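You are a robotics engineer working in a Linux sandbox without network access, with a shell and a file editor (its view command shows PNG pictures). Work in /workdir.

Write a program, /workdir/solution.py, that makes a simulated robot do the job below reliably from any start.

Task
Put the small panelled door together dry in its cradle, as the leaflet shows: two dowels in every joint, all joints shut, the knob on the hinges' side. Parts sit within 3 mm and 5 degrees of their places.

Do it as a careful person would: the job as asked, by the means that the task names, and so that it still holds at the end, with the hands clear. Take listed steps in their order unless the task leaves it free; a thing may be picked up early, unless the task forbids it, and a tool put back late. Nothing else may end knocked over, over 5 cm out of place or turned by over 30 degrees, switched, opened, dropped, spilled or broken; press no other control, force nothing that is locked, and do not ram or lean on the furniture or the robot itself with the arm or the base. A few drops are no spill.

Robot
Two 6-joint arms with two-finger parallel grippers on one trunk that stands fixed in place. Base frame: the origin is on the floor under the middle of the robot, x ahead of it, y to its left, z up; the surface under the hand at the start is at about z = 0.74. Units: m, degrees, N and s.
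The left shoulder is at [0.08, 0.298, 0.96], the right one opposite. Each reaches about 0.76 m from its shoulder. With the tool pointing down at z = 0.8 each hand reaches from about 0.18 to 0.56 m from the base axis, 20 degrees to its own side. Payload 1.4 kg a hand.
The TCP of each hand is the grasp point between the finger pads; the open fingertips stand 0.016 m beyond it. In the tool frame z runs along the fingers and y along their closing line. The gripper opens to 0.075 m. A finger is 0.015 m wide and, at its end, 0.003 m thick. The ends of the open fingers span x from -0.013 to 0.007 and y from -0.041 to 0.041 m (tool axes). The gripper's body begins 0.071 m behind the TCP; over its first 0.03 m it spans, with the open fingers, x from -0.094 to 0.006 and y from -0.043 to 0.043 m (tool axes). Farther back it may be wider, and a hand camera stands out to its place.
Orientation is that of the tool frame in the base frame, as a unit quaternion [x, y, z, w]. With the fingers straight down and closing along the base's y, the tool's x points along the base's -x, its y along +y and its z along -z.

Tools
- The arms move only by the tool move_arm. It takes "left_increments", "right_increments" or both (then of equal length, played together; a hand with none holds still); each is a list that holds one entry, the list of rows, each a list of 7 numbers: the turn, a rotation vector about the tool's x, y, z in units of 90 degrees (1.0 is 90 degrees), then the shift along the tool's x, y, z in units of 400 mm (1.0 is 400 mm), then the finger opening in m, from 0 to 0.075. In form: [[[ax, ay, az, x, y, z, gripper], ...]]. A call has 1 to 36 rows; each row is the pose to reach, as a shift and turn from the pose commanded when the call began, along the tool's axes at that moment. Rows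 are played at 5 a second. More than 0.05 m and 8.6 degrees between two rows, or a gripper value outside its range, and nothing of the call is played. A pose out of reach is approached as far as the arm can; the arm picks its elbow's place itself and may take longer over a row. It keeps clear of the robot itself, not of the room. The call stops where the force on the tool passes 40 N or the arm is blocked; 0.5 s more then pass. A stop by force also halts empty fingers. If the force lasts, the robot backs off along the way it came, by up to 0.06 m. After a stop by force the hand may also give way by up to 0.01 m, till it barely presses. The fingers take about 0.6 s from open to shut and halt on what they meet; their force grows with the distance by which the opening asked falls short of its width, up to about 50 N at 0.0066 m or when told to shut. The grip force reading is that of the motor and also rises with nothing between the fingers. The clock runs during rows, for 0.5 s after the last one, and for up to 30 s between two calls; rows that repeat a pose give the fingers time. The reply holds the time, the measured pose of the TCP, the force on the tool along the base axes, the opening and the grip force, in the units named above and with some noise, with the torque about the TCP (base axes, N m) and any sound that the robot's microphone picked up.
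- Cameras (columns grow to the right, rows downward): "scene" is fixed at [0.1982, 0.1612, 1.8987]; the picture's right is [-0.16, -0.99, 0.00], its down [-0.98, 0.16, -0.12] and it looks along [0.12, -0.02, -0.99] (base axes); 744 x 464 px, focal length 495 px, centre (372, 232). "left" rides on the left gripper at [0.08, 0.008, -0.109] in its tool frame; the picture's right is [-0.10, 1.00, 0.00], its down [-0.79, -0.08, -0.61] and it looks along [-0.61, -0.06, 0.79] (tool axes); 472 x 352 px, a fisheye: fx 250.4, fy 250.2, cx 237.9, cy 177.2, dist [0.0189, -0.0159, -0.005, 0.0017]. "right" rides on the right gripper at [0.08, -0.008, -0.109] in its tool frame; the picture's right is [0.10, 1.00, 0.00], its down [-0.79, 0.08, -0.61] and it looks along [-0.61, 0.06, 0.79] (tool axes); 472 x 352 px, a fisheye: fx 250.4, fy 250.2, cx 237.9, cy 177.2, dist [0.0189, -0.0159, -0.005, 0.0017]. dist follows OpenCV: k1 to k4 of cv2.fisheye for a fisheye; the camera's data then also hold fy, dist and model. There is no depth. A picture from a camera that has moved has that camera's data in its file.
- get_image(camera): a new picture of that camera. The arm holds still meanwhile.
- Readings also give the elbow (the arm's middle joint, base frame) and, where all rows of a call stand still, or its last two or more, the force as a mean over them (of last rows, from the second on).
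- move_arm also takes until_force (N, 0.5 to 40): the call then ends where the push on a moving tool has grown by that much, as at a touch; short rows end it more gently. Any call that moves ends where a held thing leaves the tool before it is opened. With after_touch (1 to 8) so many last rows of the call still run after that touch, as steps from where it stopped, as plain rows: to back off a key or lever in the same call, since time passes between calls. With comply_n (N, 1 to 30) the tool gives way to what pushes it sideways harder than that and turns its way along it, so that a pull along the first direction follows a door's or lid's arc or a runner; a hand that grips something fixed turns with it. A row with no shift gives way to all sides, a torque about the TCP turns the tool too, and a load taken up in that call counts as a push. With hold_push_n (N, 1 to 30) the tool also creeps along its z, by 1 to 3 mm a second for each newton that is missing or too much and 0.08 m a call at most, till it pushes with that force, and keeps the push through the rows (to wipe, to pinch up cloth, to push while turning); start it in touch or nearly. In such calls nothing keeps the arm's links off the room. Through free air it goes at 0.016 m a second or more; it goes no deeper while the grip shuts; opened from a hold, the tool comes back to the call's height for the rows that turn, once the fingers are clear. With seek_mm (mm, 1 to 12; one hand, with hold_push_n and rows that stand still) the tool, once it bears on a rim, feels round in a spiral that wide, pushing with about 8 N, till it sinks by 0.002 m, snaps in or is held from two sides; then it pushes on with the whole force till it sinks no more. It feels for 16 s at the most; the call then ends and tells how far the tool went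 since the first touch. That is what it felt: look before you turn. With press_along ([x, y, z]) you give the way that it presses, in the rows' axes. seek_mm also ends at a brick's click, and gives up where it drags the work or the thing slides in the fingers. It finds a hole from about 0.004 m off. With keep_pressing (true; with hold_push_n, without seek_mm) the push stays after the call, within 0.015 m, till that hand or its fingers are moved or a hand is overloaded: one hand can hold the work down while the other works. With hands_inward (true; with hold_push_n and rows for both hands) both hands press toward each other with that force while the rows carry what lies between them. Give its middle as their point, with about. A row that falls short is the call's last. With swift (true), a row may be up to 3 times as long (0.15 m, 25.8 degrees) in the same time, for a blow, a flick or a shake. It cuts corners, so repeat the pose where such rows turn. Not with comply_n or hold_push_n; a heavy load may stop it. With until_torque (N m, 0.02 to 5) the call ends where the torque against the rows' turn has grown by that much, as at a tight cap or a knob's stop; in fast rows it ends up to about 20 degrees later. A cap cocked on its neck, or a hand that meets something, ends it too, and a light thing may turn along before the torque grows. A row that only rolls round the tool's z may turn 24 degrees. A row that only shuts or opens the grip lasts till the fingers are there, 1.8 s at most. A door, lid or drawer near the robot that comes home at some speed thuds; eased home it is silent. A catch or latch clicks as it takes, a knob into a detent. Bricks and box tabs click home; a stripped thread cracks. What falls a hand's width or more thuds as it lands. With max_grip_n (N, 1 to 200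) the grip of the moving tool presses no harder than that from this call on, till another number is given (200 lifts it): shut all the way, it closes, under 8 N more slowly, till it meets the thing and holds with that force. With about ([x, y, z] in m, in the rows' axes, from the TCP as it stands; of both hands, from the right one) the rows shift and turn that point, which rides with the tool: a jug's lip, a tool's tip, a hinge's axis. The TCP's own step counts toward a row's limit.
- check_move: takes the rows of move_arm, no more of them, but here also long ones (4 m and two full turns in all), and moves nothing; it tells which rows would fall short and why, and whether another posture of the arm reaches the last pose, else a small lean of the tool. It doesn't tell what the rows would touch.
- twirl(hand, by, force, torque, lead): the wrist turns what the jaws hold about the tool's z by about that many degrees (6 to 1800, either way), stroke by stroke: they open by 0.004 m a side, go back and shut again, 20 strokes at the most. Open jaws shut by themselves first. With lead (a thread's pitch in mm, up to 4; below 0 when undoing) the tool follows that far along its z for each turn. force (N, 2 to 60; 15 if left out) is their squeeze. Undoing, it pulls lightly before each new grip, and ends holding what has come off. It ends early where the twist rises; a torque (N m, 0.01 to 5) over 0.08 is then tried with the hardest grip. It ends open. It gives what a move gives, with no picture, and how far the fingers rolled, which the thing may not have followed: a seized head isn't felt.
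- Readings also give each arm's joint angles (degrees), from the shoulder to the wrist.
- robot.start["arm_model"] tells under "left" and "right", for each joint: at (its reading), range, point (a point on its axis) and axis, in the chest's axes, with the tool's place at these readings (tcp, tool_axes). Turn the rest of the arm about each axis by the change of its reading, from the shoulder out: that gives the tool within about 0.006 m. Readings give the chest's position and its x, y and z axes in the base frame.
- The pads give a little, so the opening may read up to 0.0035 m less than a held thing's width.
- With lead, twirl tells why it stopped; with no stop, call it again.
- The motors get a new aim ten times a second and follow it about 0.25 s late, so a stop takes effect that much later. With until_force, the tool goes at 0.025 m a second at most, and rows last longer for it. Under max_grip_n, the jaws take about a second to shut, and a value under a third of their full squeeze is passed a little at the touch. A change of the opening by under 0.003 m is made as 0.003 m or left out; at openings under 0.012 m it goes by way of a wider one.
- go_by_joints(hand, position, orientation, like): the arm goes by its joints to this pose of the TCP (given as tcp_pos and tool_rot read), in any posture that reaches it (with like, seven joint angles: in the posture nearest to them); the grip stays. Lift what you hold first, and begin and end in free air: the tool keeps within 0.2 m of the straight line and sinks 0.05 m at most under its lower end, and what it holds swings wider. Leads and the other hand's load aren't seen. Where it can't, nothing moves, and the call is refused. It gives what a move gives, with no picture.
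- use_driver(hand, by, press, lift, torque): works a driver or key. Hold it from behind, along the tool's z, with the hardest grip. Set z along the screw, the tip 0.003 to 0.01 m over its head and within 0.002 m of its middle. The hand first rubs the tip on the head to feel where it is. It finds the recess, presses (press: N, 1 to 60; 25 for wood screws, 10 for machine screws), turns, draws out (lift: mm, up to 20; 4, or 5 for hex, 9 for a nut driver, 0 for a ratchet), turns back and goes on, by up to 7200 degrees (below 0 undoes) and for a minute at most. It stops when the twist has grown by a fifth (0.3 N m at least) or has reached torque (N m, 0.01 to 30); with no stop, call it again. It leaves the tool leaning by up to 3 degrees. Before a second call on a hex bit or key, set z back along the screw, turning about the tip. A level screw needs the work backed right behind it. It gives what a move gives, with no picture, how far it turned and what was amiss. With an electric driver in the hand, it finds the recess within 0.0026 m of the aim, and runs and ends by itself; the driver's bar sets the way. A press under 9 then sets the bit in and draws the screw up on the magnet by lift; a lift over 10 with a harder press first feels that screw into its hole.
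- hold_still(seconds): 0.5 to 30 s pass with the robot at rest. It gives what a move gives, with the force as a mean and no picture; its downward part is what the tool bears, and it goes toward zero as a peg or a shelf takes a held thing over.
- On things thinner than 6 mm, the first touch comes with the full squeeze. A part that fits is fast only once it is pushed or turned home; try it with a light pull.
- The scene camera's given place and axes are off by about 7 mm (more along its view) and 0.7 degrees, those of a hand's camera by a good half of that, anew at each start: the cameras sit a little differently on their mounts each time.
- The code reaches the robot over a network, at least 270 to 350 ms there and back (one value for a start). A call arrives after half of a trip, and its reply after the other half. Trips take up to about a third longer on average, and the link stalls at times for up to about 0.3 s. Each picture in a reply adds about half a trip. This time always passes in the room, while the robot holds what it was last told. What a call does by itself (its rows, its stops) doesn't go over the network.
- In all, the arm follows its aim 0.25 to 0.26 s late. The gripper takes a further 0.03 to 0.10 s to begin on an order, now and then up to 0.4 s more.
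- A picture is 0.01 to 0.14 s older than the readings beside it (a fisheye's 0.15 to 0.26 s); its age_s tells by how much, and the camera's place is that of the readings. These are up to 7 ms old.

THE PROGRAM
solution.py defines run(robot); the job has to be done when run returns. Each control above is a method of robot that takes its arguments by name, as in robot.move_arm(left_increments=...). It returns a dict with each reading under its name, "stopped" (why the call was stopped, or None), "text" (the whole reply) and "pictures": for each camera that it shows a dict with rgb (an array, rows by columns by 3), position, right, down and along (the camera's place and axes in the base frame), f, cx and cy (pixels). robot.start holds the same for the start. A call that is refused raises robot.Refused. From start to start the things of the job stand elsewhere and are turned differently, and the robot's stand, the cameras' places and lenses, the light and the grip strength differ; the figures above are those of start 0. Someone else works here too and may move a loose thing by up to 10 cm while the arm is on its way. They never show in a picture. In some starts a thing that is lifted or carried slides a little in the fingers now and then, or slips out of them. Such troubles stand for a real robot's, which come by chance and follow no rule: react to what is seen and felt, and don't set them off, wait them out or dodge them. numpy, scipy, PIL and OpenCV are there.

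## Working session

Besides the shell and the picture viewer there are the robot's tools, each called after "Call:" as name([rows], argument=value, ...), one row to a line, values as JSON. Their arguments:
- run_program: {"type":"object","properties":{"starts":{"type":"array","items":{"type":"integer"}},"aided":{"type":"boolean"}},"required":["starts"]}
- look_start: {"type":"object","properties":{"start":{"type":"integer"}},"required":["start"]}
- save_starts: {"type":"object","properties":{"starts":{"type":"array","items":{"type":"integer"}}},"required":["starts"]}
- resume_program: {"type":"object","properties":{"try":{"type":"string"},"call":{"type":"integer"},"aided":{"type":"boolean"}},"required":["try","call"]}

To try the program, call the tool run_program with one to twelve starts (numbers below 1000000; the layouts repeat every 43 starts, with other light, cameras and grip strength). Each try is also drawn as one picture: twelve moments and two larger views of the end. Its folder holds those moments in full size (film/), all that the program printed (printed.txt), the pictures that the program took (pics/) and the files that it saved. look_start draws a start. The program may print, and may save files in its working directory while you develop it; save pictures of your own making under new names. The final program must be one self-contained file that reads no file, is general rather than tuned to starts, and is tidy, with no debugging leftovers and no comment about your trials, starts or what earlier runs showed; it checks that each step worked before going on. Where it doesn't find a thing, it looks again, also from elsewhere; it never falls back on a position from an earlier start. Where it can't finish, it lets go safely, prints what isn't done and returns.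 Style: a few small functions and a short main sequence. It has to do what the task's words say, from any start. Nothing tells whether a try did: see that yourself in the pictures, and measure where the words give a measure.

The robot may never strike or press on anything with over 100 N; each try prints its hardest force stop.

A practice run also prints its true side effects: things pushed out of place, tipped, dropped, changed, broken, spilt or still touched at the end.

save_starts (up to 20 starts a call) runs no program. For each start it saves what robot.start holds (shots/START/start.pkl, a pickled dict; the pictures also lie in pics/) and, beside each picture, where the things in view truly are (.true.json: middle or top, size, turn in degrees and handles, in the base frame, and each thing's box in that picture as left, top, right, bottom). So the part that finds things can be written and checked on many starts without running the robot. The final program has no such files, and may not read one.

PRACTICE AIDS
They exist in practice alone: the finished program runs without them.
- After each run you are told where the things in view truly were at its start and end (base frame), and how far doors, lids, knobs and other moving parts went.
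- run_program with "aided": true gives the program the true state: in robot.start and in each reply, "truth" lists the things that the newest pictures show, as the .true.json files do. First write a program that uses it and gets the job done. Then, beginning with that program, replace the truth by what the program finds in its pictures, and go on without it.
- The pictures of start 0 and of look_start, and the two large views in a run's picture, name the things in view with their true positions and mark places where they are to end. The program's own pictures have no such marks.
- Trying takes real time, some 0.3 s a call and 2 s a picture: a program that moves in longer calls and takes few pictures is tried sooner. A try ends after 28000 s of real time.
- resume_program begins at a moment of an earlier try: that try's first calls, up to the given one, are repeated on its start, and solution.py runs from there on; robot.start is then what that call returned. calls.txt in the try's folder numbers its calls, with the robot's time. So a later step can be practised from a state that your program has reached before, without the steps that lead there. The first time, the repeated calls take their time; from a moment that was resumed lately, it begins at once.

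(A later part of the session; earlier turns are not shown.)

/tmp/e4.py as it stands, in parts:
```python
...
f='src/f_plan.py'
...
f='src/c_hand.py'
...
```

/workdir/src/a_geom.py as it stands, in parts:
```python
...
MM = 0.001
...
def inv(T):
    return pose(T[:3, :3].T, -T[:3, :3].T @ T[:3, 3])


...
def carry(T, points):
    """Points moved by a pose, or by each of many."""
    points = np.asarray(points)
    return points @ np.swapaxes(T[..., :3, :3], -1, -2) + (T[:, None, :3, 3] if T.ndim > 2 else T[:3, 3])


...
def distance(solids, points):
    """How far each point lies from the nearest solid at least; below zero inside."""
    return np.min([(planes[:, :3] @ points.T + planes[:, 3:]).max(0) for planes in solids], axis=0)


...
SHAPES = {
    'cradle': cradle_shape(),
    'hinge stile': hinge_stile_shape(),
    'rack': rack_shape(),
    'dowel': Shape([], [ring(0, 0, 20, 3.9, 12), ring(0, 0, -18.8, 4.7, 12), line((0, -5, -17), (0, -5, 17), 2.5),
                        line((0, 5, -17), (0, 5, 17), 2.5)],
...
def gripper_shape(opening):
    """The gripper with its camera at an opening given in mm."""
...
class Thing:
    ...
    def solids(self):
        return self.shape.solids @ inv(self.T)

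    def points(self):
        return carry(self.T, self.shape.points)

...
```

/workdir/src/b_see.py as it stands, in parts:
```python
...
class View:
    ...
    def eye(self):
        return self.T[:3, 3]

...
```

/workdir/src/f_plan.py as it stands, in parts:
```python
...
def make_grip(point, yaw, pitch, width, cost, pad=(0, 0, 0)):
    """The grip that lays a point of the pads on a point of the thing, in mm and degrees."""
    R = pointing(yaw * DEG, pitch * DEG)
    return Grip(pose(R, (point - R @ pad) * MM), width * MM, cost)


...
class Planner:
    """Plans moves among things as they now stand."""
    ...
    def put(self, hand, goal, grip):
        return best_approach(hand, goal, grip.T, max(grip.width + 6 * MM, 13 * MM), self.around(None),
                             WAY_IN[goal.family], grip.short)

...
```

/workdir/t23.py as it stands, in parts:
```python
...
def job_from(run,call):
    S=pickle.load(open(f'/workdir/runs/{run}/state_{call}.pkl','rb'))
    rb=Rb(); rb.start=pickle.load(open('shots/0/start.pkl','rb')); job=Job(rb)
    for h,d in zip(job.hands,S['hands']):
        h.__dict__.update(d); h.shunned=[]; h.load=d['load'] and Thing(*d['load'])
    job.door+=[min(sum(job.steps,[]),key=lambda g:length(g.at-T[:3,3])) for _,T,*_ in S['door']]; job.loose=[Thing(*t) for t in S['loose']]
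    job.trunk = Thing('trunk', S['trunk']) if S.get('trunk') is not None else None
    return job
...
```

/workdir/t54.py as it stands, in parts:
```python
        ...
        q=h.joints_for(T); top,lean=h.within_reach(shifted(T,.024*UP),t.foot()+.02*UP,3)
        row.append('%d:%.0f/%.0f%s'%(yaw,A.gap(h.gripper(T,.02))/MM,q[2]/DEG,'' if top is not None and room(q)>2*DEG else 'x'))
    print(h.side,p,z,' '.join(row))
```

Call:
run_program(starts=[132,138,127,118,122,107,123,125,126,112,124,101], aided=true)

```text
start 132: the program ran to its end; ended at 1805 s after 930 calls; force stops 0; side effects: none; picture: runs/045_start132/film.png
truly, at the start (base frame, m): knob stile middle [0.464, -0.348, 0.762], turned 90.0 degrees; end rail middle [0.387, 0.203, 0.795], turned -126.0 degrees; twin-grooved rail middle [0.734, 0.209, 0.795], turned 97.0 degrees; end rail middle [0.342, 0.426, 0.795], turned -70.0 degrees; plywood door panel middle [0.509, 0.44, 0.806], turned -115.0 degrees; plywood door panel middle [0.458, 0.331, 0.806], turned -115.0 degrees; fluted dowel middle [0.468, 0.114, 0.76], turned 88.0 degrees; fluted dowel middle [0.387, 0.054, 0.76], turned -69.0 degrees; fluted dowel middle [0.666, -0.416, 0.76], turned -170.0 degrees; fluted dowel middle [0.441, -0.115, 0.76], turned 161.0 degrees; fluted dowel middle [0.684, 0.019, 0.76], turned 98.0 degrees; fluted dowel middle [0.347, -0.044, 0.76], turned 126.0 degrees; fluted dowel middle [0.483, -0.153, 0.76], turned 109.0 degrees; fluted dowel middle [0.631, -0.426, 0.76], turned -46.0 degrees; fluted dowel middle [0.543, -0.346, 0.769], turned 34.0 degrees; fluted dowel middle [0.39, -0.004, 0.76], turned 4.0 degrees
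truly, at the end (base frame, m): knob stile middle [0.534, 0.069, 0.917], turned -90.0 degrees; end rail middle [0.545, 0.194, 0.84], turned -90.0 degrees; twin-grooved rail middle [0.545, 0.069, 0.84], turned 90.0 degrees; end rail middle [0.545, -0.056, 0.84], turned 91.0 degrees; plywood door panel middle [0.545, 0.131, 0.839], turned 90.0 degrees; plywood door panel middle [0.545, 0.006, 0.839], turned 90.0 degrees; slotted block middle [0.484, 0.385, 0.754], turned -115.0 degrees
missing 0 surveys 1

start 138: the program ran to its end; ended at 2461 s after 1213 calls; force stops 0; side effects: none; picture: runs/045_start138/film.png
truly, at the start (base frame, m): knob stile middle [0.4, 0.109, 0.762], turned -89.0 degrees; end rail middle [0.754, 0.281, 0.795], turned 147.0 degrees; twin-grooved rail middle [0.573, 0.464, 0.795], turned -175.0 degrees; end rail middle [0.642, 0.658, 0.795], turned -99.0 degrees; plywood door panel middle [0.437, 0.499, 0.806], turned -87.0 degrees; plywood door panel middle [0.444, 0.379, 0.806], turned -87.0 degrees; fluted dowel middle [0.522, -0.297, 0.76], turned 8.0 degrees; fluted dowel middle [0.671, 0.021, 0.76], turned 105.0 degrees; fluted dowel middle [0.337, 0.086, 0.76], turned 164.0 degrees; fluted dowel middle [0.631, -0.104, 0.76], turned -76.0 degrees; fluted dowel middle [0.653, 0.065, 0.76], turned 123.0 degrees; fluted dowel middle [0.416, -0.078, 0.76], turned 45.0 degrees; fluted dowel middle [0.639, -0.238, 0.76], turned 53.0 degrees; fluted dowel middle [0.397, -0.198, 0.76], turned -56.0 degrees; fluted dowel middle [0.617, 0.113, 0.76], turned -70.0 degrees; fluted dowel middle [0.464, -0.253, 0.76], turned -57.0 degrees
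truly, at the end (base frame, m): knob stile middle [0.339, 0.162, 0.762], turned -88.0 degrees; end rail middle [0.544, 0.045, 0.84], turned 90.0 degrees; twin-grooved rail middle [0.545, 0.17, 0.84], turned 90.0 degrees; end rail middle [0.544, 0.295, 0.84], turned -89.0 degrees; plywood door panel middle [0.545, 0.233, 0.839], turned 90.0 degrees; plywood door panel middle [0.545, 0.108, 0.839], turned 90.0 degrees; fluted dowel middle [0.545, 0.181, 0.895], turned 46.0 degrees; fluted dowel middle [0.544, 0.034, 0.894], turned -52.0 degrees; fluted dowel middle [0.544, 0.284, 0.894], turned 102.0 degrees; fluted dowel middle [0.544, 0.159, 0.896], turned -45.0 degrees; fluted dowel middle [0.544, 0.056, 0.896], turned -64.0 degrees; fluted dowel middle [0.544, 0.306, 0.896], turned -74.0 degrees; slotted block middle [0.441, 0.439, 0.754], turned -87.0 degrees; wide top board middle [0.367, -0.727, 0.764], turned -90.0 degrees
Trouble: things round the knob stile are not where they were.
Trouble: the fingers have landed on something.
Trouble: the door does not show as it should.
missing 1 surveys 3

start 127: the program ran to its end; ended at 2364 s after 1152 calls; force stops 0; side effects: none; picture: runs/045_start127/film.png
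truly, at the start (base frame, m): knob stile middle [0.214, -0.221, 0.762], turned -83.0 degrees; end rail middle [0.321, 0.087, 0.795], turned 142.0 degrees; twin-grooved rail middle [0.182, 0.12, 0.795], turned -111.0 degrees; end rail middle [0.192, 0.235, 0.795], turned -78.0 degrees; plywood door panel middle [0.326, 0.422, 0.806], turned -89.0 degrees; plywood door panel middle [0.329, 0.302, 0.806], turned -89.0 degrees; fluted dowel middle [0.182, -0.019, 0.76], turned 161.0 degrees; fluted dowel middle [0.528, -0.287, 0.76], turned 146.0 degrees; fluted dowel middle [0.465, -0.091, 0.76], turned 5.0 degrees; fluted dowel middle [0.491, -0.312, 0.76], turned -175.0 degrees; fluted dowel middle [0.335, -0.451, 0.76], turned 162.0 degrees; fluted dowel middle [0.314, -0.222, 0.76], turned 63.0 degrees; fluted dowel middle [0.287, -0.04, 0.76], turned -9.0 degrees; fluted dowel middle [0.533, -0.249, 0.76], turned -21.0 degrees; fluted dowel middle [0.283, -0.157, 0.76], turned -79.0 degrees; fluted dowel middle [0.334, -0.265, 0.76], turned 79.0 degrees
truly, at the end (base frame, m): knob stile middle [0.383, 0.021, 0.917], turned -90.0 degrees; end rail middle [0.394, -0.104, 0.84], turned 90.0 degrees; twin-grooved rail middle [0.395, 0.021, 0.84], turned -91.0 degrees; end rail middle [0.394, 0.146, 0.84], turned -90.0 degrees; plywood door panel middle [0.394, -0.041, 0.839], turned 90.0 degrees; plywood door panel middle [0.395, 0.083, 0.839], turned -90.0 degrees; slotted block middle [0.327, 0.362, 0.754], turned -89.0 degrees; dowel holder middle [0.415, -0.305, 0.751], turned -90.0 degrees
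Trouble: the middle rail has slipped from the fingers.
Trouble: the middle rail has slipped from the fingers.
missing 0 surveys 3

start 118: the program ran to its end; ended at 2058 s after 1060 calls; force stops 0; side effects: none; picture: runs/045_start118/film.png
truly, at the start (base frame, m): knob stile middle [0.386, -0.221, 0.762], turned -93.0 degrees; end rail middle [0.382, 0.356, 0.795], turned -42.0 degrees; twin-grooved rail middle [0.664, 0.016, 0.795], turned -53.0 degrees; end rail middle [0.603, 0.371, 0.795], turned -161.0 degrees; plywood door panel middle [0.37, 0.209, 0.806], turned -102.0 degrees; plywood door panel middle [0.345, 0.092, 0.806], turned -102.0 degrees; fluted dowel middle [0.467, -0.454, 0.76], turned -56.0 degrees; fluted dowel middle [0.482, -0.202, 0.745], turned -89.0 degrees; fluted dowel middle [0.473, -0.037, 0.76], turned 152.0 degrees; fluted dowel middle [0.502, -0.349, 0.76], turned 66.0 degrees; fluted dowel middle [0.648, -0.585, 0.76], turned -171.0 degrees; fluted dowel middle [0.493, -0.312, 0.76], turned -46.0 degrees; fluted dowel middle [0.312, -0.069, 0.76], turned -135.0 degrees; fluted dowel middle [0.355, -0.523, 0.76], turned 148.0 degrees; fluted dowel middle [0.67, -0.492, 0.76], turned 120.0 degrees; fluted dowel middle [0.416, -0.453, 0.76], turned 70.0 degrees
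truly, at the end (base frame, m): knob stile middle [0.386, -0.22, 0.762], turned -93.0 degrees; end rail middle [0.545, 0.044, 0.84], turned -88.0 degrees; twin-grooved rail middle [0.545, -0.081, 0.84], turned -89.0 degrees; end rail middle [0.545, -0.206, 0.84], turned 90.0 degrees; plywood door panel middle [0.545, -0.019, 0.839], turned 90.0 degrees; plywood door panel middle [0.545, -0.144, 0.839], turned -90.0 degrees; fluted dowel middle [0.544, 0.055, 0.894], turned -105.0 degrees; fluted dowel middle [0.545, 0.033, 0.894], turned -121.0 degrees
Trouble: the fingers have landed on something.
Trouble: the fingers have landed on something.
Trouble: the fingers have landed on something.
missing 1 surveys 3

start 122: the program ran to its end; ended at 2682 s after 1306 calls; force stops 0; side effects: none; picture: runs/045_start122/film.png
truly, at the start (base frame, m): knob stile middle [0.41, -0.208, 0.762], turned -88.0 degrees; end rail middle [0.644, 0.46, 0.795], turned 44.0 degrees; twin-grooved rail middle [0.491, 0.41, 0.795], turned -7.0 degrees; end rail middle [0.686, 0.175, 0.795], turned 85.0 degrees; plywood door panel middle [0.361, 0.412, 0.806], turned -90.0 degrees; plywood door panel middle [0.362, 0.292, 0.806], turned -90.0 degrees; fluted dowel middle [0.359, -0.173, 0.76], turned 106.0 degrees; fluted dowel middle [0.618, 0.045, 0.76], turned -44.0 degrees; fluted dowel middle [0.461, -0.168, 0.76], turned -162.0 degrees; fluted dowel middle [0.686, -0.288, 0.76], turned 28.0 degrees; fluted dowel middle [0.481, -0.217, 0.76], turned 51.0 degrees; fluted dowel middle [0.668, 0.019, 0.76], turned 92.0 degrees; fluted dowel middle [0.445, 0.11, 0.76], turned 16.0 degrees; fluted dowel middle [0.378, 0.155, 0.76], turned -62.0 degrees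; fluted dowel middle [0.675, -0.209, 0.76], turned -2.0 degrees; fluted dowel middle [0.481, -0.286, 0.76], turned -107.0 degrees
truly, at the end (base frame, m): knob stile middle [0.41, -0.208, 0.762], turned -88.0 degrees; end rail middle [0.545, 0.245, 0.84], turned -90.0 degrees; twin-grooved rail middle [0.545, 0.12, 0.84], turned -90.0 degrees; end rail middle [0.545, -0.005, 0.84], turned 90.0 degrees; plywood door panel middle [0.545, 0.183, 0.839], turned 90.0 degrees; plywood door panel middle [0.545, 0.058, 0.839], turned 90.0 degrees; fluted dowel middle [0.544, 0.256, 0.897], turned -77.0 degrees; fluted dowel middle [0.545, 0.234, 0.895], turned 148.0 degrees; fluted dowel middle [0.545, -0.016, 0.895], turned 15.0 degrees; fluted dowel middle [0.544, 0.131, 0.894], turned -151.0 degrees; fluted dowel middle [0.544, 0.109, 0.894], turned -151.0 degrees; fluted dowel middle [0.545, 0.006, 0.894], turned 14.0 degrees; slotted block middle [0.357, 0.352, 0.754], turned -90.0 degrees; wide top board middle [0.367, -0.777, 0.764], turned -90.0 degrees
Trouble: the dowel does not go in.
Trouble: the fingers have landed on something.
Trouble: the fingers have landed on something.
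Trouble: the fingers have landed on something.
missing 1 surveys 4

start 107: the program ran to its end; ended at 2526 s after 1226 calls; force stops 0; side effects: none; picture: runs/045_start107/film.png
truly, at the start (base frame, m): knob stile middle [0.191, -0.199, 0.762], turned -91.0 degrees; end rail middle [0.478, 0.373, 0.795], turned -21.0 degrees; twin-grooved rail middle [0.306, 0.082, 0.795], turned 74.0 degrees; end rail middle [0.494, 0.189, 0.795], turned -31.0 degrees; plywood door panel middle [0.28, 0.426, 0.806], turned -74.0 degrees; plywood door panel middle [0.312, 0.31, 0.806], turned -74.0 degrees; fluted dowel middle [0.532, -0.055, 0.76], turned -41.0 degrees; fluted dowel middle [0.46, -0.046, 0.76], turned -28.0 degrees; fluted dowel middle [0.487, -0.243, 0.76], turned -32.0 degrees; fluted dowel middle [0.249, -0.196, 0.76], turned -160.0 degrees; fluted dowel middle [0.481, -0.098, 0.76], turned -62.0 degrees; fluted dowel middle [0.249, 0.023, 0.76], turned 1.0 degrees; fluted dowel middle [0.549, -0.114, 0.76], turned -137.0 degrees; fluted dowel middle [0.236, 0.141, 0.76], turned -117.0 degrees; fluted dowel middle [0.519, -0.355, 0.76], turned 20.0 degrees; fluted dowel middle [0.486, -0.193, 0.745], turned -72.0 degrees
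truly, at the end (base frame, m): knob stile middle [0.383, 0.069, 0.917], turned -90.0 degrees; end rail middle [0.394, -0.056, 0.84], turned 90.0 degrees; twin-grooved rail middle [0.394, 0.069, 0.84], turned 90.0 degrees; end rail middle [0.394, 0.194, 0.84], turned -90.0 degrees; plywood door panel middle [0.394, 0.131, 0.839], turned 90.0 degrees; plywood door panel middle [0.394, 0.006, 0.839], turned -90.0 degrees; slotted block middle [0.296, 0.368, 0.754], turned -74.0 degrees; wide top board middle [0.217, -0.827, 0.764], turned -90.0 degrees; dowel holder middle [0.414, -0.256, 0.751], turned -90.0 degrees
Trouble: the fingers missed the dowel.
Trouble: the fingers missed the dowel.
Trouble: things round the dowel are not where they were.
missing 0 surveys 4

start 123: the program ran to its end; ended at 1787 s after 920 calls; force stops 0; side effects: none; picture: runs/045_start123/film.png
truly, at the start (base frame, m): knob stile middle [0.263, -0.242, 0.762], turned 89.0 degrees; end rail middle [0.521, 0.26, 0.795], turned -100.0 degrees; twin-grooved rail middle [0.561, 0.152, 0.795], turned 24.0 degrees; end rail middle [0.395, 0.514, 0.795], turned 28.0 degrees; plywood door panel middle [0.3, 0.493, 0.806], turned -111.0 degrees; plywood door panel middle [0.256, 0.381, 0.806], turned -111.0 degrees; fluted dowel middle [0.475, 0.156, 0.76], turned 7.0 degrees; fluted dowel middle [0.328, -0.025, 0.76], turned 135.0 degrees; fluted dowel middle [0.548, -0.219, 0.76], turned -87.0 degrees; fluted dowel middle [0.211, 0.091, 0.76], turned -66.0 degrees; fluted dowel middle [0.545, -0.055, 0.76], turned -36.0 degrees; fluted dowel middle [0.514, -0.115, 0.76], turned 0.0 degrees; fluted dowel middle [0.315, 0.124, 0.76], turned 103.0 degrees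; fluted dowel middle [0.461, -0.065, 0.76], turned 4.0 degrees; fluted dowel middle [0.181, -0.156, 0.76], turned 74.0 degrees; fluted dowel middle [0.474, 0.014, 0.76], turned 136.0 degrees
truly, at the end (base frame, m): knob stile middle [0.384, 0.119, 0.917], turned -90.0 degrees; end rail middle [0.394, 0.244, 0.84], turned -90.0 degrees; twin-grooved rail middle [0.394, 0.119, 0.84], turned 90.0 degrees; end rail middle [0.394, -0.006, 0.84], turned 90.0 degrees; plywood door panel middle [0.395, 0.057, 0.839], turned 90.0 degrees; plywood door panel middle [0.395, 0.181, 0.839], turned 90.0 degrees; slotted block middle [0.278, 0.437, 0.754], turned -111.0 degrees; wide top board middle [0.217, -0.777, 0.764], turned -90.0 degrees; shelf board middle [0.335, -0.8, 0.763], turned -90.0 degrees
missing 0 surveys 1

start 125: the program ran to its end; ended at 1307 s after 616 calls; force stops 1, the hardest at 55 N; side effects: door stile tipped; picture: runs/045_start125/film.png
truly, at the start (base frame, m): knob stile middle [0.334, -0.051, 0.762], turned 86.0 degrees; end rail middle [0.652, 0.266, 0.795], turned -152.0 degrees; twin-grooved rail middle [0.257, -0.012, 0.795], turned 42.0 degrees; end rail middle [0.551, 0.398, 0.795], turned 98.0 degrees; plywood door panel middle [0.254, 0.407, 0.806], turned -92.0 degrees; plywood door panel middle [0.252, 0.287, 0.806], turned -92.0 degrees; fluted dowel middle [0.589, 0.013, 0.76], turned -61.0 degrees; fluted dowel middle [0.391, -0.353, 0.76], turned -174.0 degrees; fluted dowel middle [0.397, -0.122, 0.76], turned -158.0 degrees; fluted dowel middle [0.399, -0.08, 0.76], turned 173.0 degrees; fluted dowel middle [0.349, -0.304, 0.76], turned 150.0 degrees; fluted dowel middle [0.219, -0.266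, 0.76], turned 132.0 degrees; fluted dowel middle [0.279, -0.224, 0.76], turned -76.0 degrees; fluted dowel middle [0.541, 0.171, 0.76], turned 114.0 degrees; fluted dowel middle [0.474, -0.441, 0.76], turned -68.0 degrees; fluted dowel middle [0.277, -0.144, 0.76], turned -12.0 degrees
truly, at the end (base frame, m): knob stile middle [0.337, -0.048, 0.762], turned 88.0 degrees; end rail middle [0.652, 0.266, 0.795], turned -152.0 degrees; twin-grooved rail middle [0.259, -0.005, 0.795], turned 25.0 degrees; plywood door panel middle [0.254, 0.407, 0.806], turned -92.0 degrees; plywood door panel middle [0.252, 0.287, 0.806], turned -92.0 degrees; fluted dowel middle [0.589, 0.013, 0.76], turned -61.0 degrees; fluted dowel middle [0.391, -0.353, 0.76], turned -174.0 degrees; fluted dowel middle [0.267, -0.128, 0.752], turned -69.0 degrees; fluted dowel middle [0.32, -0.265, 0.752], turned -66.0 degrees; fluted dowel middle [0.349, -0.304, 0.76], turned 150.0 degrees; fluted dowel middle [0.311, -0.245, 0.752], turned 113.0 degrees; fluted dowel middle [0.303, -0.195, 0.745], turned 0.0 degrees; fluted dowel middle [0.22, -0.036, 0.752], turned 114.0 degrees; fluted dowel middle [0.474, -0.441, 0.76], turned -68.0 degrees; fluted dowel middle [0.212, -0.015, 0.752], turned 114.0 degrees; fluted dowel middle [0.215, -0.219, 0.745], turned -121.0 degrees
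Trouble: the right arm does not reach there.
Trouble: a part has come out of the door.
Trouble: the fingers missed the dowel.
Trouble: the dowel does not sit in the fingers as it should.
missing 18 surveys 4

start 126: the program ran to its end; ended at 1733 s after 881 calls; force stops 0; side effects: none; picture: runs/045_start126/film.png
truly, at the start (base frame, m): knob stile middle [0.342, -0.262, 0.762], turned -96.0 degrees; end rail middle [0.515, 0.194, 0.795], turned 32.0 degrees; twin-grooved rail middle [0.439, 0.258, 0.795], turned 77.0 degrees; end rail middle [0.618, -0.038, 0.795], turned 178.0 degrees; plywood door panel middle [0.35, 0.34, 0.806], turned -107.0 degrees; plywood door panel middle [0.315, 0.225, 0.806], turned -107.0 degrees; fluted dowel middle [0.568, -0.129, 0.76], turned 144.0 degrees; fluted dowel middle [0.63, -0.511, 0.76], turned -135.0 degrees; fluted dowel middle [0.627, -0.275, 0.76], turned 97.0 degrees; fluted dowel middle [0.465, -0.121, 0.766], turned -100.0 degrees; fluted dowel middle [0.549, -0.537, 0.76], turned -143.0 degrees; fluted dowel middle [0.568, -0.505, 0.76], turned -94.0 degrees; fluted dowel middle [0.279, -0.371, 0.76], turned -1.0 degrees; fluted dowel middle [0.426, -0.085, 0.76], turned -86.0 degrees; fluted dowel middle [0.408, -0.031, 0.76], turned 106.0 degrees; fluted dowel middle [0.361, -0.049, 0.76], turned -149.0 degrees
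truly, at the end (base frame, m): knob stile middle [0.483, -0.031, 0.917], turned -90.0 degrees; end rail middle [0.494, -0.156, 0.84], turned 90.0 degrees; twin-grooved rail middle [0.494, -0.031, 0.84], turned 90.0 degrees; end rail middle [0.495, 0.094, 0.84], turned -90.0 degrees; plywood door panel middle [0.495, 0.031, 0.839], turned 90.0 degrees; plywood door panel middle [0.494, -0.094, 0.839], turned -90.0 degrees; fluted dowel middle [0.494, 0.083, 0.894], turned 178.0 degrees; fluted dowel middle [0.495, 0.105, 0.894], turned -3.0 degrees; slotted block middle [0.332, 0.282, 0.754], turned -107.0 degrees
missing 0 surveys 1

start 112: the program ran to its end; ended at 2191 s after 1071 calls; force stops 0; side effects: none; picture: runs/045_start112/film.png
truly, at the start (base frame, m): knob stile middle [0.384, -0.121, 0.762], turned -87.0 degrees; end rail middle [0.428, 0.216, 0.795], turned 139.0 degrees; twin-grooved rail middle [0.37, 0.144, 0.795], turned 0.0 degrees; end rail middle [0.39, 0.349, 0.795], turned -163.0 degrees; plywood door panel middle [0.493, 0.535, 0.806], turned -99.0 degrees; plywood door panel middle [0.474, 0.417, 0.806], turned -99.0 degrees; fluted dowel middle [0.455, -0.35, 0.76], turned 120.0 degrees; fluted dowel middle [0.469, 0.024, 0.76], turned 48.0 degrees; fluted dowel middle [0.474, -0.195, 0.76], turned 139.0 degrees; fluted dowel middle [0.499, -0.014, 0.76], turned 113.0 degrees; fluted dowel middle [0.584, 0.057, 0.766], turned 147.0 degrees; fluted dowel middle [0.626, -0.02, 0.76], turned 104.0 degrees; fluted dowel middle [0.669, -0.024, 0.76], turned 95.0 degrees; fluted dowel middle [0.511, 0.046, 0.766], turned 170.0 degrees; fluted dowel middle [0.314, -0.15, 0.76], turned 111.0 degrees;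 fluted dowel middle [0.699, -0.19, 0.76], turned 70.0 degrees
truly, at the end (base frame, m): knob stile middle [0.384, -0.121, 0.762], turned -87.0 degrees; end rail middle [0.545, -0.005, 0.84], turned 90.0 degrees; twin-grooved rail middle [0.545, 0.121, 0.84], turned 91.0 degrees; end rail middle [0.545, 0.246, 0.84], turned -89.0 degrees; plywood door panel middle [0.545, 0.183, 0.839], turned 90.0 degrees; plywood door panel middle [0.545, 0.058, 0.839], turned 90.0 degrees; fluted dowel middle [0.544, 0.256, 0.895], turned 134.0 degrees; fluted dowel middle [0.545, 0.007, 0.896], turned 118.0 degrees; slotted block middle [0.482, 0.476, 0.754], turned -100.0 degrees; wide top board middle [0.367, -0.777, 0.764], turned -90.0 degrees
Trouble: the fingers have landed on something.
Trouble: the fingers have landed on something.
Trouble: the fingers have landed on something.
missing 1 surveys 3

start 124: the program ran to its end; ended at 2779 s after 1304 calls; force stops 0; side effects: none; picture: runs/045_start124/film.png
truly, at the start (base frame, m): knob stile middle [0.37, -0.048, 0.762], turned -94.0 degrees; end rail middle [0.517, 0.494, 0.795], turned -50.0 degrees; twin-grooved rail middle [0.649, 0.309, 0.795], turned 127.0 degrees; end rail middle [0.686, 0.446, 0.795], turned -11.0 degrees; plywood door panel middle [0.431, 0.466, 0.806], turned -107.0 degrees; plywood door panel middle [0.396, 0.351, 0.806], turned -107.0 degrees; fluted dowel middle [0.486, -0.378, 0.76], turned -141.0 degrees; fluted dowel middle [0.429, -0.172, 0.76], turned 128.0 degrees; fluted dowel middle [0.462, -0.181, 0.76], turned 132.0 degrees; fluted dowel middle [0.307, -0.314, 0.76], turned 4.0 degrees; fluted dowel middle [0.653, -0.308, 0.76], turned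 -96.0 degrees; fluted dowel middle [0.72, -0.288, 0.76], turned 179.0 degrees; fluted dowel middle [0.412, -0.343, 0.76], turned -115.0 degrees; fluted dowel middle [0.628, 0.094, 0.76], turned -106.0 degrees; fluted dowel middle [0.466, -0.286, 0.76], turned -26.0 degrees; fluted dowel middle [0.475, -0.019, 0.76], turned -84.0 degrees
truly, at the end (base frame, m): knob stile middle [0.37, -0.048, 0.762], turned -94.0 degrees; end rail middle [0.544, 0.245, 0.84], turned -88.0 degrees; twin-grooved rail middle [0.545, 0.12, 0.84], turned 91.0 degrees; end rail middle [0.544, -0.005, 0.84], turned 90.0 degrees; plywood door panel middle [0.545, 0.182, 0.839], turned 90.0 degrees; plywood door panel middle [0.545, 0.057, 0.839], turned 90.0 degrees; fluted dowel middle [0.545, -0.015, 0.894], turned -105.0 degrees; fluted dowel middle [0.544, 0.006, 0.895], turned 106.0 degrees; fluted dowel middle [0.544, 0.256, 0.894], turned 64.0 degrees; fluted dowel middle [0.544, 0.131, 0.894], turned -90.0 degrees; fluted dowel middle [0.545, 0.109, 0.894], turned -1.0 degrees; slotted block middle [0.412, 0.408, 0.754], turned -107.0 degrees; wide top board middle [0.367, -0.777, 0.764], turned -90.0 degrees
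Trouble: the dowel has strayed from its place.
Trouble: a part has come out of the door.
Trouble: no dowel is within reach.
Trouble: a dowel is missing.
Trouble: a dowel is missing.
missing 2 surveys 5

start 101: the program ran to its end; ended at 1678 s after 910 calls; force stops 0; side effects: none; picture: runs/045_start101/film.png
truly, at the start (base frame, m): knob stile middle [0.293, -0.166, 0.762], turned -80.0 degrees; end rail middle [0.607, 0.432, 0.795], turned -169.0 degrees; twin-grooved rail middle [0.537, 0.537, 0.795], turned -49.0 degrees; end rail middle [0.525, 0.627, 0.795], turned -107.0 degrees; plywood door panel middle [0.354, 0.439, 0.806], turned -116.0 degrees; plywood door panel middle [0.301, 0.331, 0.806], turned -116.0 degrees; fluted dowel middle [0.403, -0.403, 0.76], turned -7.0 degrees; fluted dowel middle [0.528, -0.407, 0.76], turned -13.0 degrees; fluted dowel middle [0.389, -0.205, 0.76], turned 64.0 degrees; fluted dowel middle [0.376, -0.07, 0.76], turned 137.0 degrees; fluted dowel middle [0.503, -0.347, 0.76], turned 154.0 degrees; fluted dowel middle [0.365, -0.108, 0.76], turned 118.0 degrees; fluted dowel middle [0.383, -0.344, 0.76], turned -70.0 degrees; fluted dowel middle [0.209, -0.165, 0.76], turned 59.0 degrees; fluted dowel middle [0.569, 0.141, 0.76], turned -36.0 degrees; fluted dowel middle [0.386, -0.161, 0.76], turned 13.0 degrees
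truly, at the end (base frame, m): knob stile middle [0.434, 0.119, 0.917], turned -90.0 degrees; end rail middle [0.445, -0.006, 0.84], turned 90.0 degrees; twin-grooved rail middle [0.445, 0.119, 0.84], turned -90.0 degrees; end rail middle [0.445, 0.244, 0.84], turned -90.0 degrees; plywood door panel middle [0.445, 0.181, 0.839], turned 90.0 degrees; plywood door panel middle [0.445, 0.057, 0.839], turned 90.0 degrees; slotted block middle [0.327, 0.385, 0.754], turned -116.0 degrees; wide top board middle [0.267, -0.777, 0.764], turned -90.0 degrees
missing 0 surveys 1
```

```bash
cd /workdir
for s in 118 112 122 138; do echo "== $s"; awk '/^MOVE.*knob stile/{f=1} f' runs/045_start$s/log.txt | grep -v "^  sight\|^    [a-z]\|locate\|seen\|^left\|^right\|^stock\|truth" | cut -c1-140 | head -26; done
```

```text
== 118
MOVE @875 right knob stile [-148.5 -141.2   22.5] yaw -93 pitch -30 -> [  0.    0.  177.5] yaw -90 pitch -30 cost 7.0
  hover [ 0.7  0.8 -1.1 -0.   0.   0. ] 0.9 99
      steer 49.65229905836614 [-2.6 -0.1 -0.1] [ 0.  -0.2  0.3  0.3 -0.3  0.3]
      steer 43.65229905836614 [-2.  -0.4  0. ] [-0.  -0.  -0.1  0.6 -0.3  0.3]
      steer 31.65229905836614 [-0.5 -0.6  0.3] [-0.1 -0.1  0.   0.2 -0.1  0. ]
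      steer 19.65229905836614 [-0.5 -0.3  0.3] [-0.1  0.1 -0.2  0.5 -0.  -0. ]
      steer 8 [ 1.4 -0.7  5. ] [-0.1 -0.6 -0.4  1.   0.   0.1]
      steer 4 [ 1.7 -0.9  8.9] [-0.1 -1.3 -0.5  1.8  0.   0.1]
  trouble in a move: the fingers have landed on something
TROUBLE the fingers have landed on something @ 884 
== checkpoint 953 t=1803 rss 296 cpu 162
MOVE @961 right knob stile [-148.4 -141.    22.5] yaw -93 pitch -45 -> [  0.    0.  177.5] yaw -90 pitch -45 cost 10.1
  hover [-0.2 -0.  -1.1 -0.   0.   0. ] 0.91 109
      steer 53.04701046376862 [-1.8  0.4  0.7] [ 0.  -0.1 -0.1  0.7 -0.2  0.3]
      steer 47.04701046376862 [-0.7  0.3  0.1] [ 0.1 -0.  -0.1  0.3 -0.2  0.2]
      steer 35.04701046376862 [-1.   0.  -0.4] [ 0.   0.2 -0.3  0.6 -0.2  0.3]
      steer 23.047010463768622 [ 2.4 -1.3  6.6] [-0.1 -0.9 -0.4  1.   0.2 -0.3]
      steer 11.047010463768622 [ 4.9 -2.3 16.9] [-0.3 -2.5 -0.2  2.   0.6 -0.7]
  trouble in a move: the fingers have landed on something
TROUBLE the fingers have landed on something @ 969 
== checkpoint 1041 t=2004 rss 304 cpu 217
MOVE @1049 right knob stile [-148.4 -140.9   22.5] yaw -93 pitch -30 -> [  0.    0.  177.5] yaw -90 pitch -30 cost 11.0
  hover [ 0.9 -0.3 -1.  -0.   0.   0. ] 0.91 95
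      steer 47.293733305470546 [-3.5  1.1 -1.4] [ 0.2  0.2  0.1  0.5 -0.2  0.3]
      steer 41.293733305470546 [-0.8  0.4  0.1] [ 0.2  0.1 -0.4  0.7 -0.3  0.1]
      steer 29.293733305470546 [ 1.9 -0.7  0.6] [-0.1  0.1 -0.4  0.1  0.1  0.1]
== 112
MOVE @867 left knob stile [-150.2 -240.1   22.5] yaw -87 pitch 45 -> [  0.    0.  177.5] yaw -90 pitch 45 cost 6.6
  hover [ 0.1 -1.9 -0.2  0.2  0.  -0.2] 0.98 111
      steer 47.98924283199805 [-0.4  3.3 -2.3] [ 0.2 -0.1  0.6 -0.  -0.   0. ]
      steer 41.98924283199805 [ 0.9  1.9 -0.4] [ 0.2 -0.1  0.2  0.   0.  -0. ]
      steer 29.989242831998048 [ 1.   0.1 -0.1] [ 0.1  0.1 -0.1  0.   0.1  0.1]
      steer 17.989242831998048 [ 0.1  0.6 -1.2] [ 0.   0.2 -0.1  0.2 -0.  -0. ]
      steer 8 [0.6 0.2 2.1] [ 0.1 -0.2 -0.3  0.6 -0.  -0.2]
      steer 4 [0.4 0.  5.6] [-0.  -0.6 -0.4  1.1  0.1 -0.2]
      steer 1.5 [0.5 0.1 8.3] [ 0.  -1.  -0.4  1.5  0.  -0.2]
  trouble in a move: the fingers have landed on something
TROUBLE the fingers have landed on something @ 877 
== checkpoint 954 t=1904 rss 303 cpu 166
MOVE @961 left knob stile [-150.4 -240.    22.5] yaw -87 pitch 45 -> [  0.    0.  177.5] yaw -90 pitch 45 cost 10.6
  hover [ 1.  -1.7 -0.   0.2 -0.  -0.1] 0.96 112
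      steer 48.05149487486857 [-0.9  2.8 -2.2] [ 0.1 -0.1  0.6 -0.   0.1  0.2]
      steer 42.05149487486857 [-1.   1.2 -1.3] [-0.  -0.1  0.3 -0.   0.1  0.3]
      steer 30.051494874868567 [ 0.8 -0.4  2. ] [-0.  -0.  -0.6  0.7  0.1 -0.3]
      steer 18.051494874868567 [ 0.2 -1.6  0.9] [-0.1  0.1 -0.3  0.1  0.1 -0. ]
      steer 8 [ 1.4 -0.9  3.1] [-0.  -0.2 -0.3  0.2  0.2 -0.1]
      steer 4 [ 1.  -1.3  6.6] [-0.  -0.7 -0.2  0.6  0.1 -0.2]
      steer 1.5 [ 1.2 -1.2  8.8] [ 0.  -0.9 -0.4  1.  -0.1 -0. ]
  trouble in a move: the fingers have landed on something
TROUBLE the fingers have landed on something @ 971 
== checkpoint 1051 t=2128 rss 303 cpu 225
MOVE @1058 left knob stile [-150.4 -240.    22.5] yaw -87 pitch 45 -> [  0.    0.  177.5] yaw -90 pitch 45 cost 14.6
  hover [ 1.4 -1.7 -0.1  0.2 -1.5  0. ] 0.9 147
== 122
MOVE @1098 left knob stile [-124.6 -328.3   22.5] yaw -88 pitch 45 -> [  0.    0.  177.5] yaw -90 pitch 45 cost 9.8
  hover [ 0.9 -1.5  1.9 -0.  -1.4 -0. ] 0.83 156
      steer 44.14858033444027 [  0.4   5.3 -10.6] [ 0.4 -0.3  2.6 -1.5 -0.4  0.1]
      steer 26.14858033444027 [ 1.   1.9 -0.6] [ 0.3 -0.3  0.7 -0.3 -0.5 -0.2]
      steer 14.148580334440268 [-0.5  1.1 -1.4] [-0.   0.8 -1.7  1.5  0.1 -0.2]
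      steer 8 [-0.1  0.4  1.7] [-0.  -0.6  0.8 -0.3  0.2 -0.1]
      steer 4 [0.1 0.3 5.7] [-0.  -0.6 -0.2  0.9  0.1 -0.2]
      steer 1.5 [0.1 0.3 8.2] [-0.  -1.3  0.7  0.4  0.3  0. ]
  trouble in a move: the fingers have landed on something
TROUBLE the fingers have landed on something @ 1107 
== checkpoint 1190 t=2361 rss 319 cpu 246
MOVE @1197 left knob stile [-124.6 -328.1   22.5] yaw -88 pitch 45 -> [  0.    0.  177.5] yaw -90 pitch 45 cost 13.8
  hover [ 0.1 -0.2  1.  -0.1  0.  -0.1] 0.95 114
      steer 48.30759826671918 [ 1.2  0.8 -0.6] [ 0.2 -0.1  0.5 -0.4 -0.1  0.2]
      steer 42.30759826671918 [0.7 0.6 1. ] [ 0.  -0.8  1.4 -0.9  0.2  0.1]
      steer 30.307598266719182 [-0.4  1.2 -1.8] [ 0.  -0.3  0.9 -0.5  0.   0.1]
      steer 18.307598266719182 [ 0.1 -0.6  0.4] [-0.   0.9 -2.   1.3 -0.  -0.2]
      steer 8 [-0.5 -0.1  1.9] [-0.1  0.3 -1.2  1.2  0.1 -0.2]
      steer 4 [0.9 0.1 7.2] [ 0.1 -0.9  0.3  0.3 -0.1  0. ]
      steer 1.5 [ 0.4 -0.4  9. ] [-0.  -0.9 -0.3  0.9  0.1 -0. ]
  trouble in a move: the fingers have landed on something
TROUBLE the fingers have landed on something @ 1207 
== checkpoint 1287 t=2614 rss 319 cpu 328
MOVE @1294 left knob stile [-124.5 -327.8   22.5] yaw -88 pitch 45 -> [  0.    0.  177.5] yaw -90 pitch 45 cost 17.7
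  hover [ 0.2 -0.8  1.   0.1  0.1 -0.1] 0.94 114
      steer 48.63432933307712 [ 0.8  2.3 -1.6] [ 0.2 -0.8  1.9 -1.1 -0.1  0.2]
== 138
MOVE @974 left knob stile [-134.7  -60.4   22.5] yaw -89 pitch 45 -> [  0.    0.  177.5] yaw -90 pitch 45 cost 7.3
  GONE 977 [('knob stile', array([-134.7,  -60.4,   22.5]))]
  GONE 979 [('knob stile', array([-134.7,  -60.4,   22.5]))]
  hover [ 0.1 -1.7  0.1 -0.   0.   0.9] 0.01 112
  hover [ 0.1 -1.9  0.1 -0.   0.   1. ] 0.01 112
  trouble in a move: things round the knob stile are not where they were
TROUBLE things round the knob stile are not where they were @ 983 
== checkpoint 1063 t=2122 rss 306 cpu 179
MOVE @1070 left knob stile [-198.9   -7.7   22.5] yaw 92 pitch -30 -> [  0.    0.  177.5] yaw 90 pitch -30 cost 7.1
  hover [ 1.2 -0.6 -1.4 -0.  -0.   0.1] 0.98 100
      steer 46.71911066174711 [-0.3  1.8 -1.9] [ 0.2  0.2  0.  -0.   0.4 -0.2]
      steer 40.71911066174711 [ 0.6  1.2 -0.9] [ 0.2  0.4 -0.3  0.2 -0.  -0.3]
      steer 28.71911066174711 [0.1 0.2 1.6] [ 0.  -0.3 -0.2  0.6  0.   0. ]
      steer 16.71911066174711 [-1.3  0.3  0.3] [ 0.1 -0.2  0.3  0.   0.   0.2]
      steer 8 [-1.4 -1.   5.4] [-0.2 -1.3  0.2  1.1  0.   0.3]
      steer 4 [-1.  -0.5  9. ] [-0.1 -2.1  0.2  1.9  0.   0.4]
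  trouble in a move: the fingers have landed on something
TROUBLE the fingers have landed on something @ 1079 
== checkpoint 1163 t=2356 rss 306 cpu 244
MOVE @1170 left knob stile [-198.8   -7.7   22.5] yaw -88 pitch 45 -> [  0.    0.  177.5] yaw -90 pitch 45 cost 7.4
  hover [ 1.1 -1.1 -1.1  0.2  0.   0. ] 0.96 113
      steer 49.25111419096242 [ 0.3  2.9 -0.2] [ 0.5 -0.1  0.   0.3  0.1 -0.3]
      steer 43.25111419096242 [ 0.9  1.3 -0.2] [ 0.2  0.1 -0.1  0.1  0.1 -0.1]
      steer 31.25111419096242 [ 0.4 -0.   0. ] [-0.   0.1 -0.3  0.5  0.  -0.2]
      steer 19.25111419096242 [-0.5 -0.7  0.3] [-0.2 -0.1 -0.   0.1 -0.  -0. ]
      steer 8 [-0.4  0.5  1. ] [ 0.  -0.2 -0.1  0.6  0.  -0.1]
```

```bash
cd /workdir; export OMP_NUM_THREADS=1; grep -h "^MOVE.*knob stile" runs/04[245]_start*/log.txt | sed 's/.*stile//' | grep -v table | awk '{print $(NF-4),$(NF-2)}' | sort | uniq -c | tr '\n' ';'; cat > t62.py <<'E'
from t45 import *
S=SHAPES['knob stile']; st=Thing('knob stile',np.eye(4))
def selfgap(g,op=40):
    G=gripper_shape(op); body=G.solids[6:]@inv(g.T)
    a=distance(body,S.points).min()
    pts=carry(g.T,G.points); a=min(a,distance(S.solids[:1],pts[(G.points[:,2]<-.066)]).min())
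    return a,min(distance(S.solids[1:],pts).min(),distance(G.solids[:6]@inv(g.T),S.points[S.points[:,0]<-.0125]).min())
print()
for z in (2,9,15):
  for y in (26,50,-26,-38,-50):
    print(z,y,' '.join('%d:%.0f/%.0f'%(p,*np.array(selfgap(make_grip((0,y,z),90,p,24,0)))/MM) for p in (-45,-30,-22,-15,0,15,30,38,45,52)))
for run,call in (('118',875),('112',867),('122',1098),('138',1070)):
    import glob
    c=max(int(f.split('_')[-1][:-4]) for f in glob.glob(f'runs/045_start{run}/state_*.pkl') if int(f.split('_')[-1][:-4])<=call)
    job=job_from('045_start'+run,c); P=Planner(job.hands,job.things); goal=job.steps[-1][0]
    for h in job.hands:
        for side in (1,-1):
            for y,z in ((26,2),(26,15),(-50,2)):
                r=[(p,P.put(h,goal,make_grip((0,side*y,z),side*90,p,24,0))[0]) for p in (-30,-22,-15,0,15,22,30,38,45)]
                if any(c<99 for _,c in r): print(run,h.side,side,y,z,' '.join('%d:%.0f'%a for a in r if a[1]<99))
E
python t62.py
```

```text
      5 -90 -0;      1 -90 -15;      3 -90 -30;      1 -90 -45;      4 -90 15;      4 -90 30;      8 -90 45;      1 90 -0;      1 90 -15;      1 90 -30;      1 90 15;
2 26 -45:-17/-1 -30:-8/1 -22:5/3 -15:16/4 0:46/8 15:35/4 30:17/0 38:3/-2 45:-12/-5 52:-12/-5
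2 50 -45:-17/17 -30:-2/22 -22:10/26 -15:20/28 0:46/32 15:34/23 30:18/16 38:3/12 45:-12/9 52:-12/6
2 -26 -45:-17/-6 -30:-6/-6 -22:4/-8 -15:16/-8 0:46/-7 15:34/-4 30:17/-1 38:8/1 45:8/2 52:3/1
2 -38 -45:-16/-9 -30:-7/-7 -22:5/-8 -15:16/-7 0:46/-1 15:35/4 30:22/9 38:18/11 45:15/14 52:10/13
2 -50 -45:-17/-6 -30:-7/-8 -22:5/-6 -15:16/-4 0:46/5 15:34/12 30:24/18 38:21/22 45:16/26 52:12/25
9 26 -45:-16/-1 -30:-1/1 -22:10/3 -15:22/4 0:53/8 15:40/6 30:23/4 38:9/2 45:-6/0 52:-12/-1
9 50 -45:-14/18 -30:4/19 -22:16/23 -15:27/27 0:53/32 15:40/24 30:22/18 38:9/15 45:-6/13 52:-12/10
9 -26 -45:-17/-6 -30:-2/-8 -22:11/-8 -15:22/-6 0:53/-3 15:40/-1 30:22/0 38:10/1 45:9/2 52:6/1
9 -38 -45:-17/-7 -30:-1/-8 -22:10/-4 -15:22/-2 0:53/3 15:40/6 30:26/11 38:19/12 45:19/14 52:13/13
9 -50 -45:-16/-7 -30:-2/-6 -22:10/-2 -15:21/2 0:53/8 15:40/14 30:29/20 38:26/23 45:21/26 52:16/24
15 26 -45:-17/-1 -30:3/1 -22:15/3 -15:27/4 0:58/8 15:45/7 30:27/6 38:14/5 45:-0/3 52:-12/3
15 50 -45:-10/18 -30:8/20 -22:22/21 -15:33/25 0:58/32 15:45/26 30:28/20 38:14/18 45:-0/16 52:-12/13
15 -26 -45:-16/-8 -30:3/-6 -22:15/-5 -15:27/-2 0:58/-0 15:45/1 30:28/2 38:14/2 45:10/2 52:10/1
15 -38 -45:-17/-8 -30:2/-3 -22:15/-1 -15:26/2 0:58/6 15:45/8 30:28/12 38:20/13 45:20/14 52:17/13
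15 -50 -45:-16/-9 -30:3/-2 -22:15/3 -15:27/6 0:58/12 15:45/16 30:35/21 38:30/23 45:25/26 52:20/24
118 right 1 26 2 45:6
118 right 1 -50 2 38:6 45:3
118 right -1 26 2 -30:3 -22:5
118 right -1 26 15 -30:3 -22:8
118 right -1 -50 2 -30:5
112 left 1 26 2 -30:3 -22:3 -15:6
112 left 1 26 15 -30:3 -22:5
112 left 1 -50 2 -30:3 -22:5
112 left -1 26 2 38:7 45:3
112 left -1 26 15 45:4
112 left -1 -50 2 30:7 38:3 45:3
122 left 1 26 2 -30:3 -22:4 -15:7
122 left 1 26 15 -30:3 -22:6
122 left 1 -50 2 -30:3 -22:8
122 left -1 26 2 45:3
122 left -1 26 15 45:5
122 left -1 -50 2 38:4 45:3
138 left 1 26 2 -30:3 -22:3 -15:4
138 left 1 26 15 -30:3 -22:5
138 left 1 -50 2 -30:3 -22:3 -15:6
138 left -1 26 2 30:10 38:3 45:3
138 left -1 26 15 38:5 45:3
138 left -1 -50 2 30:7 38:6 45:6
```

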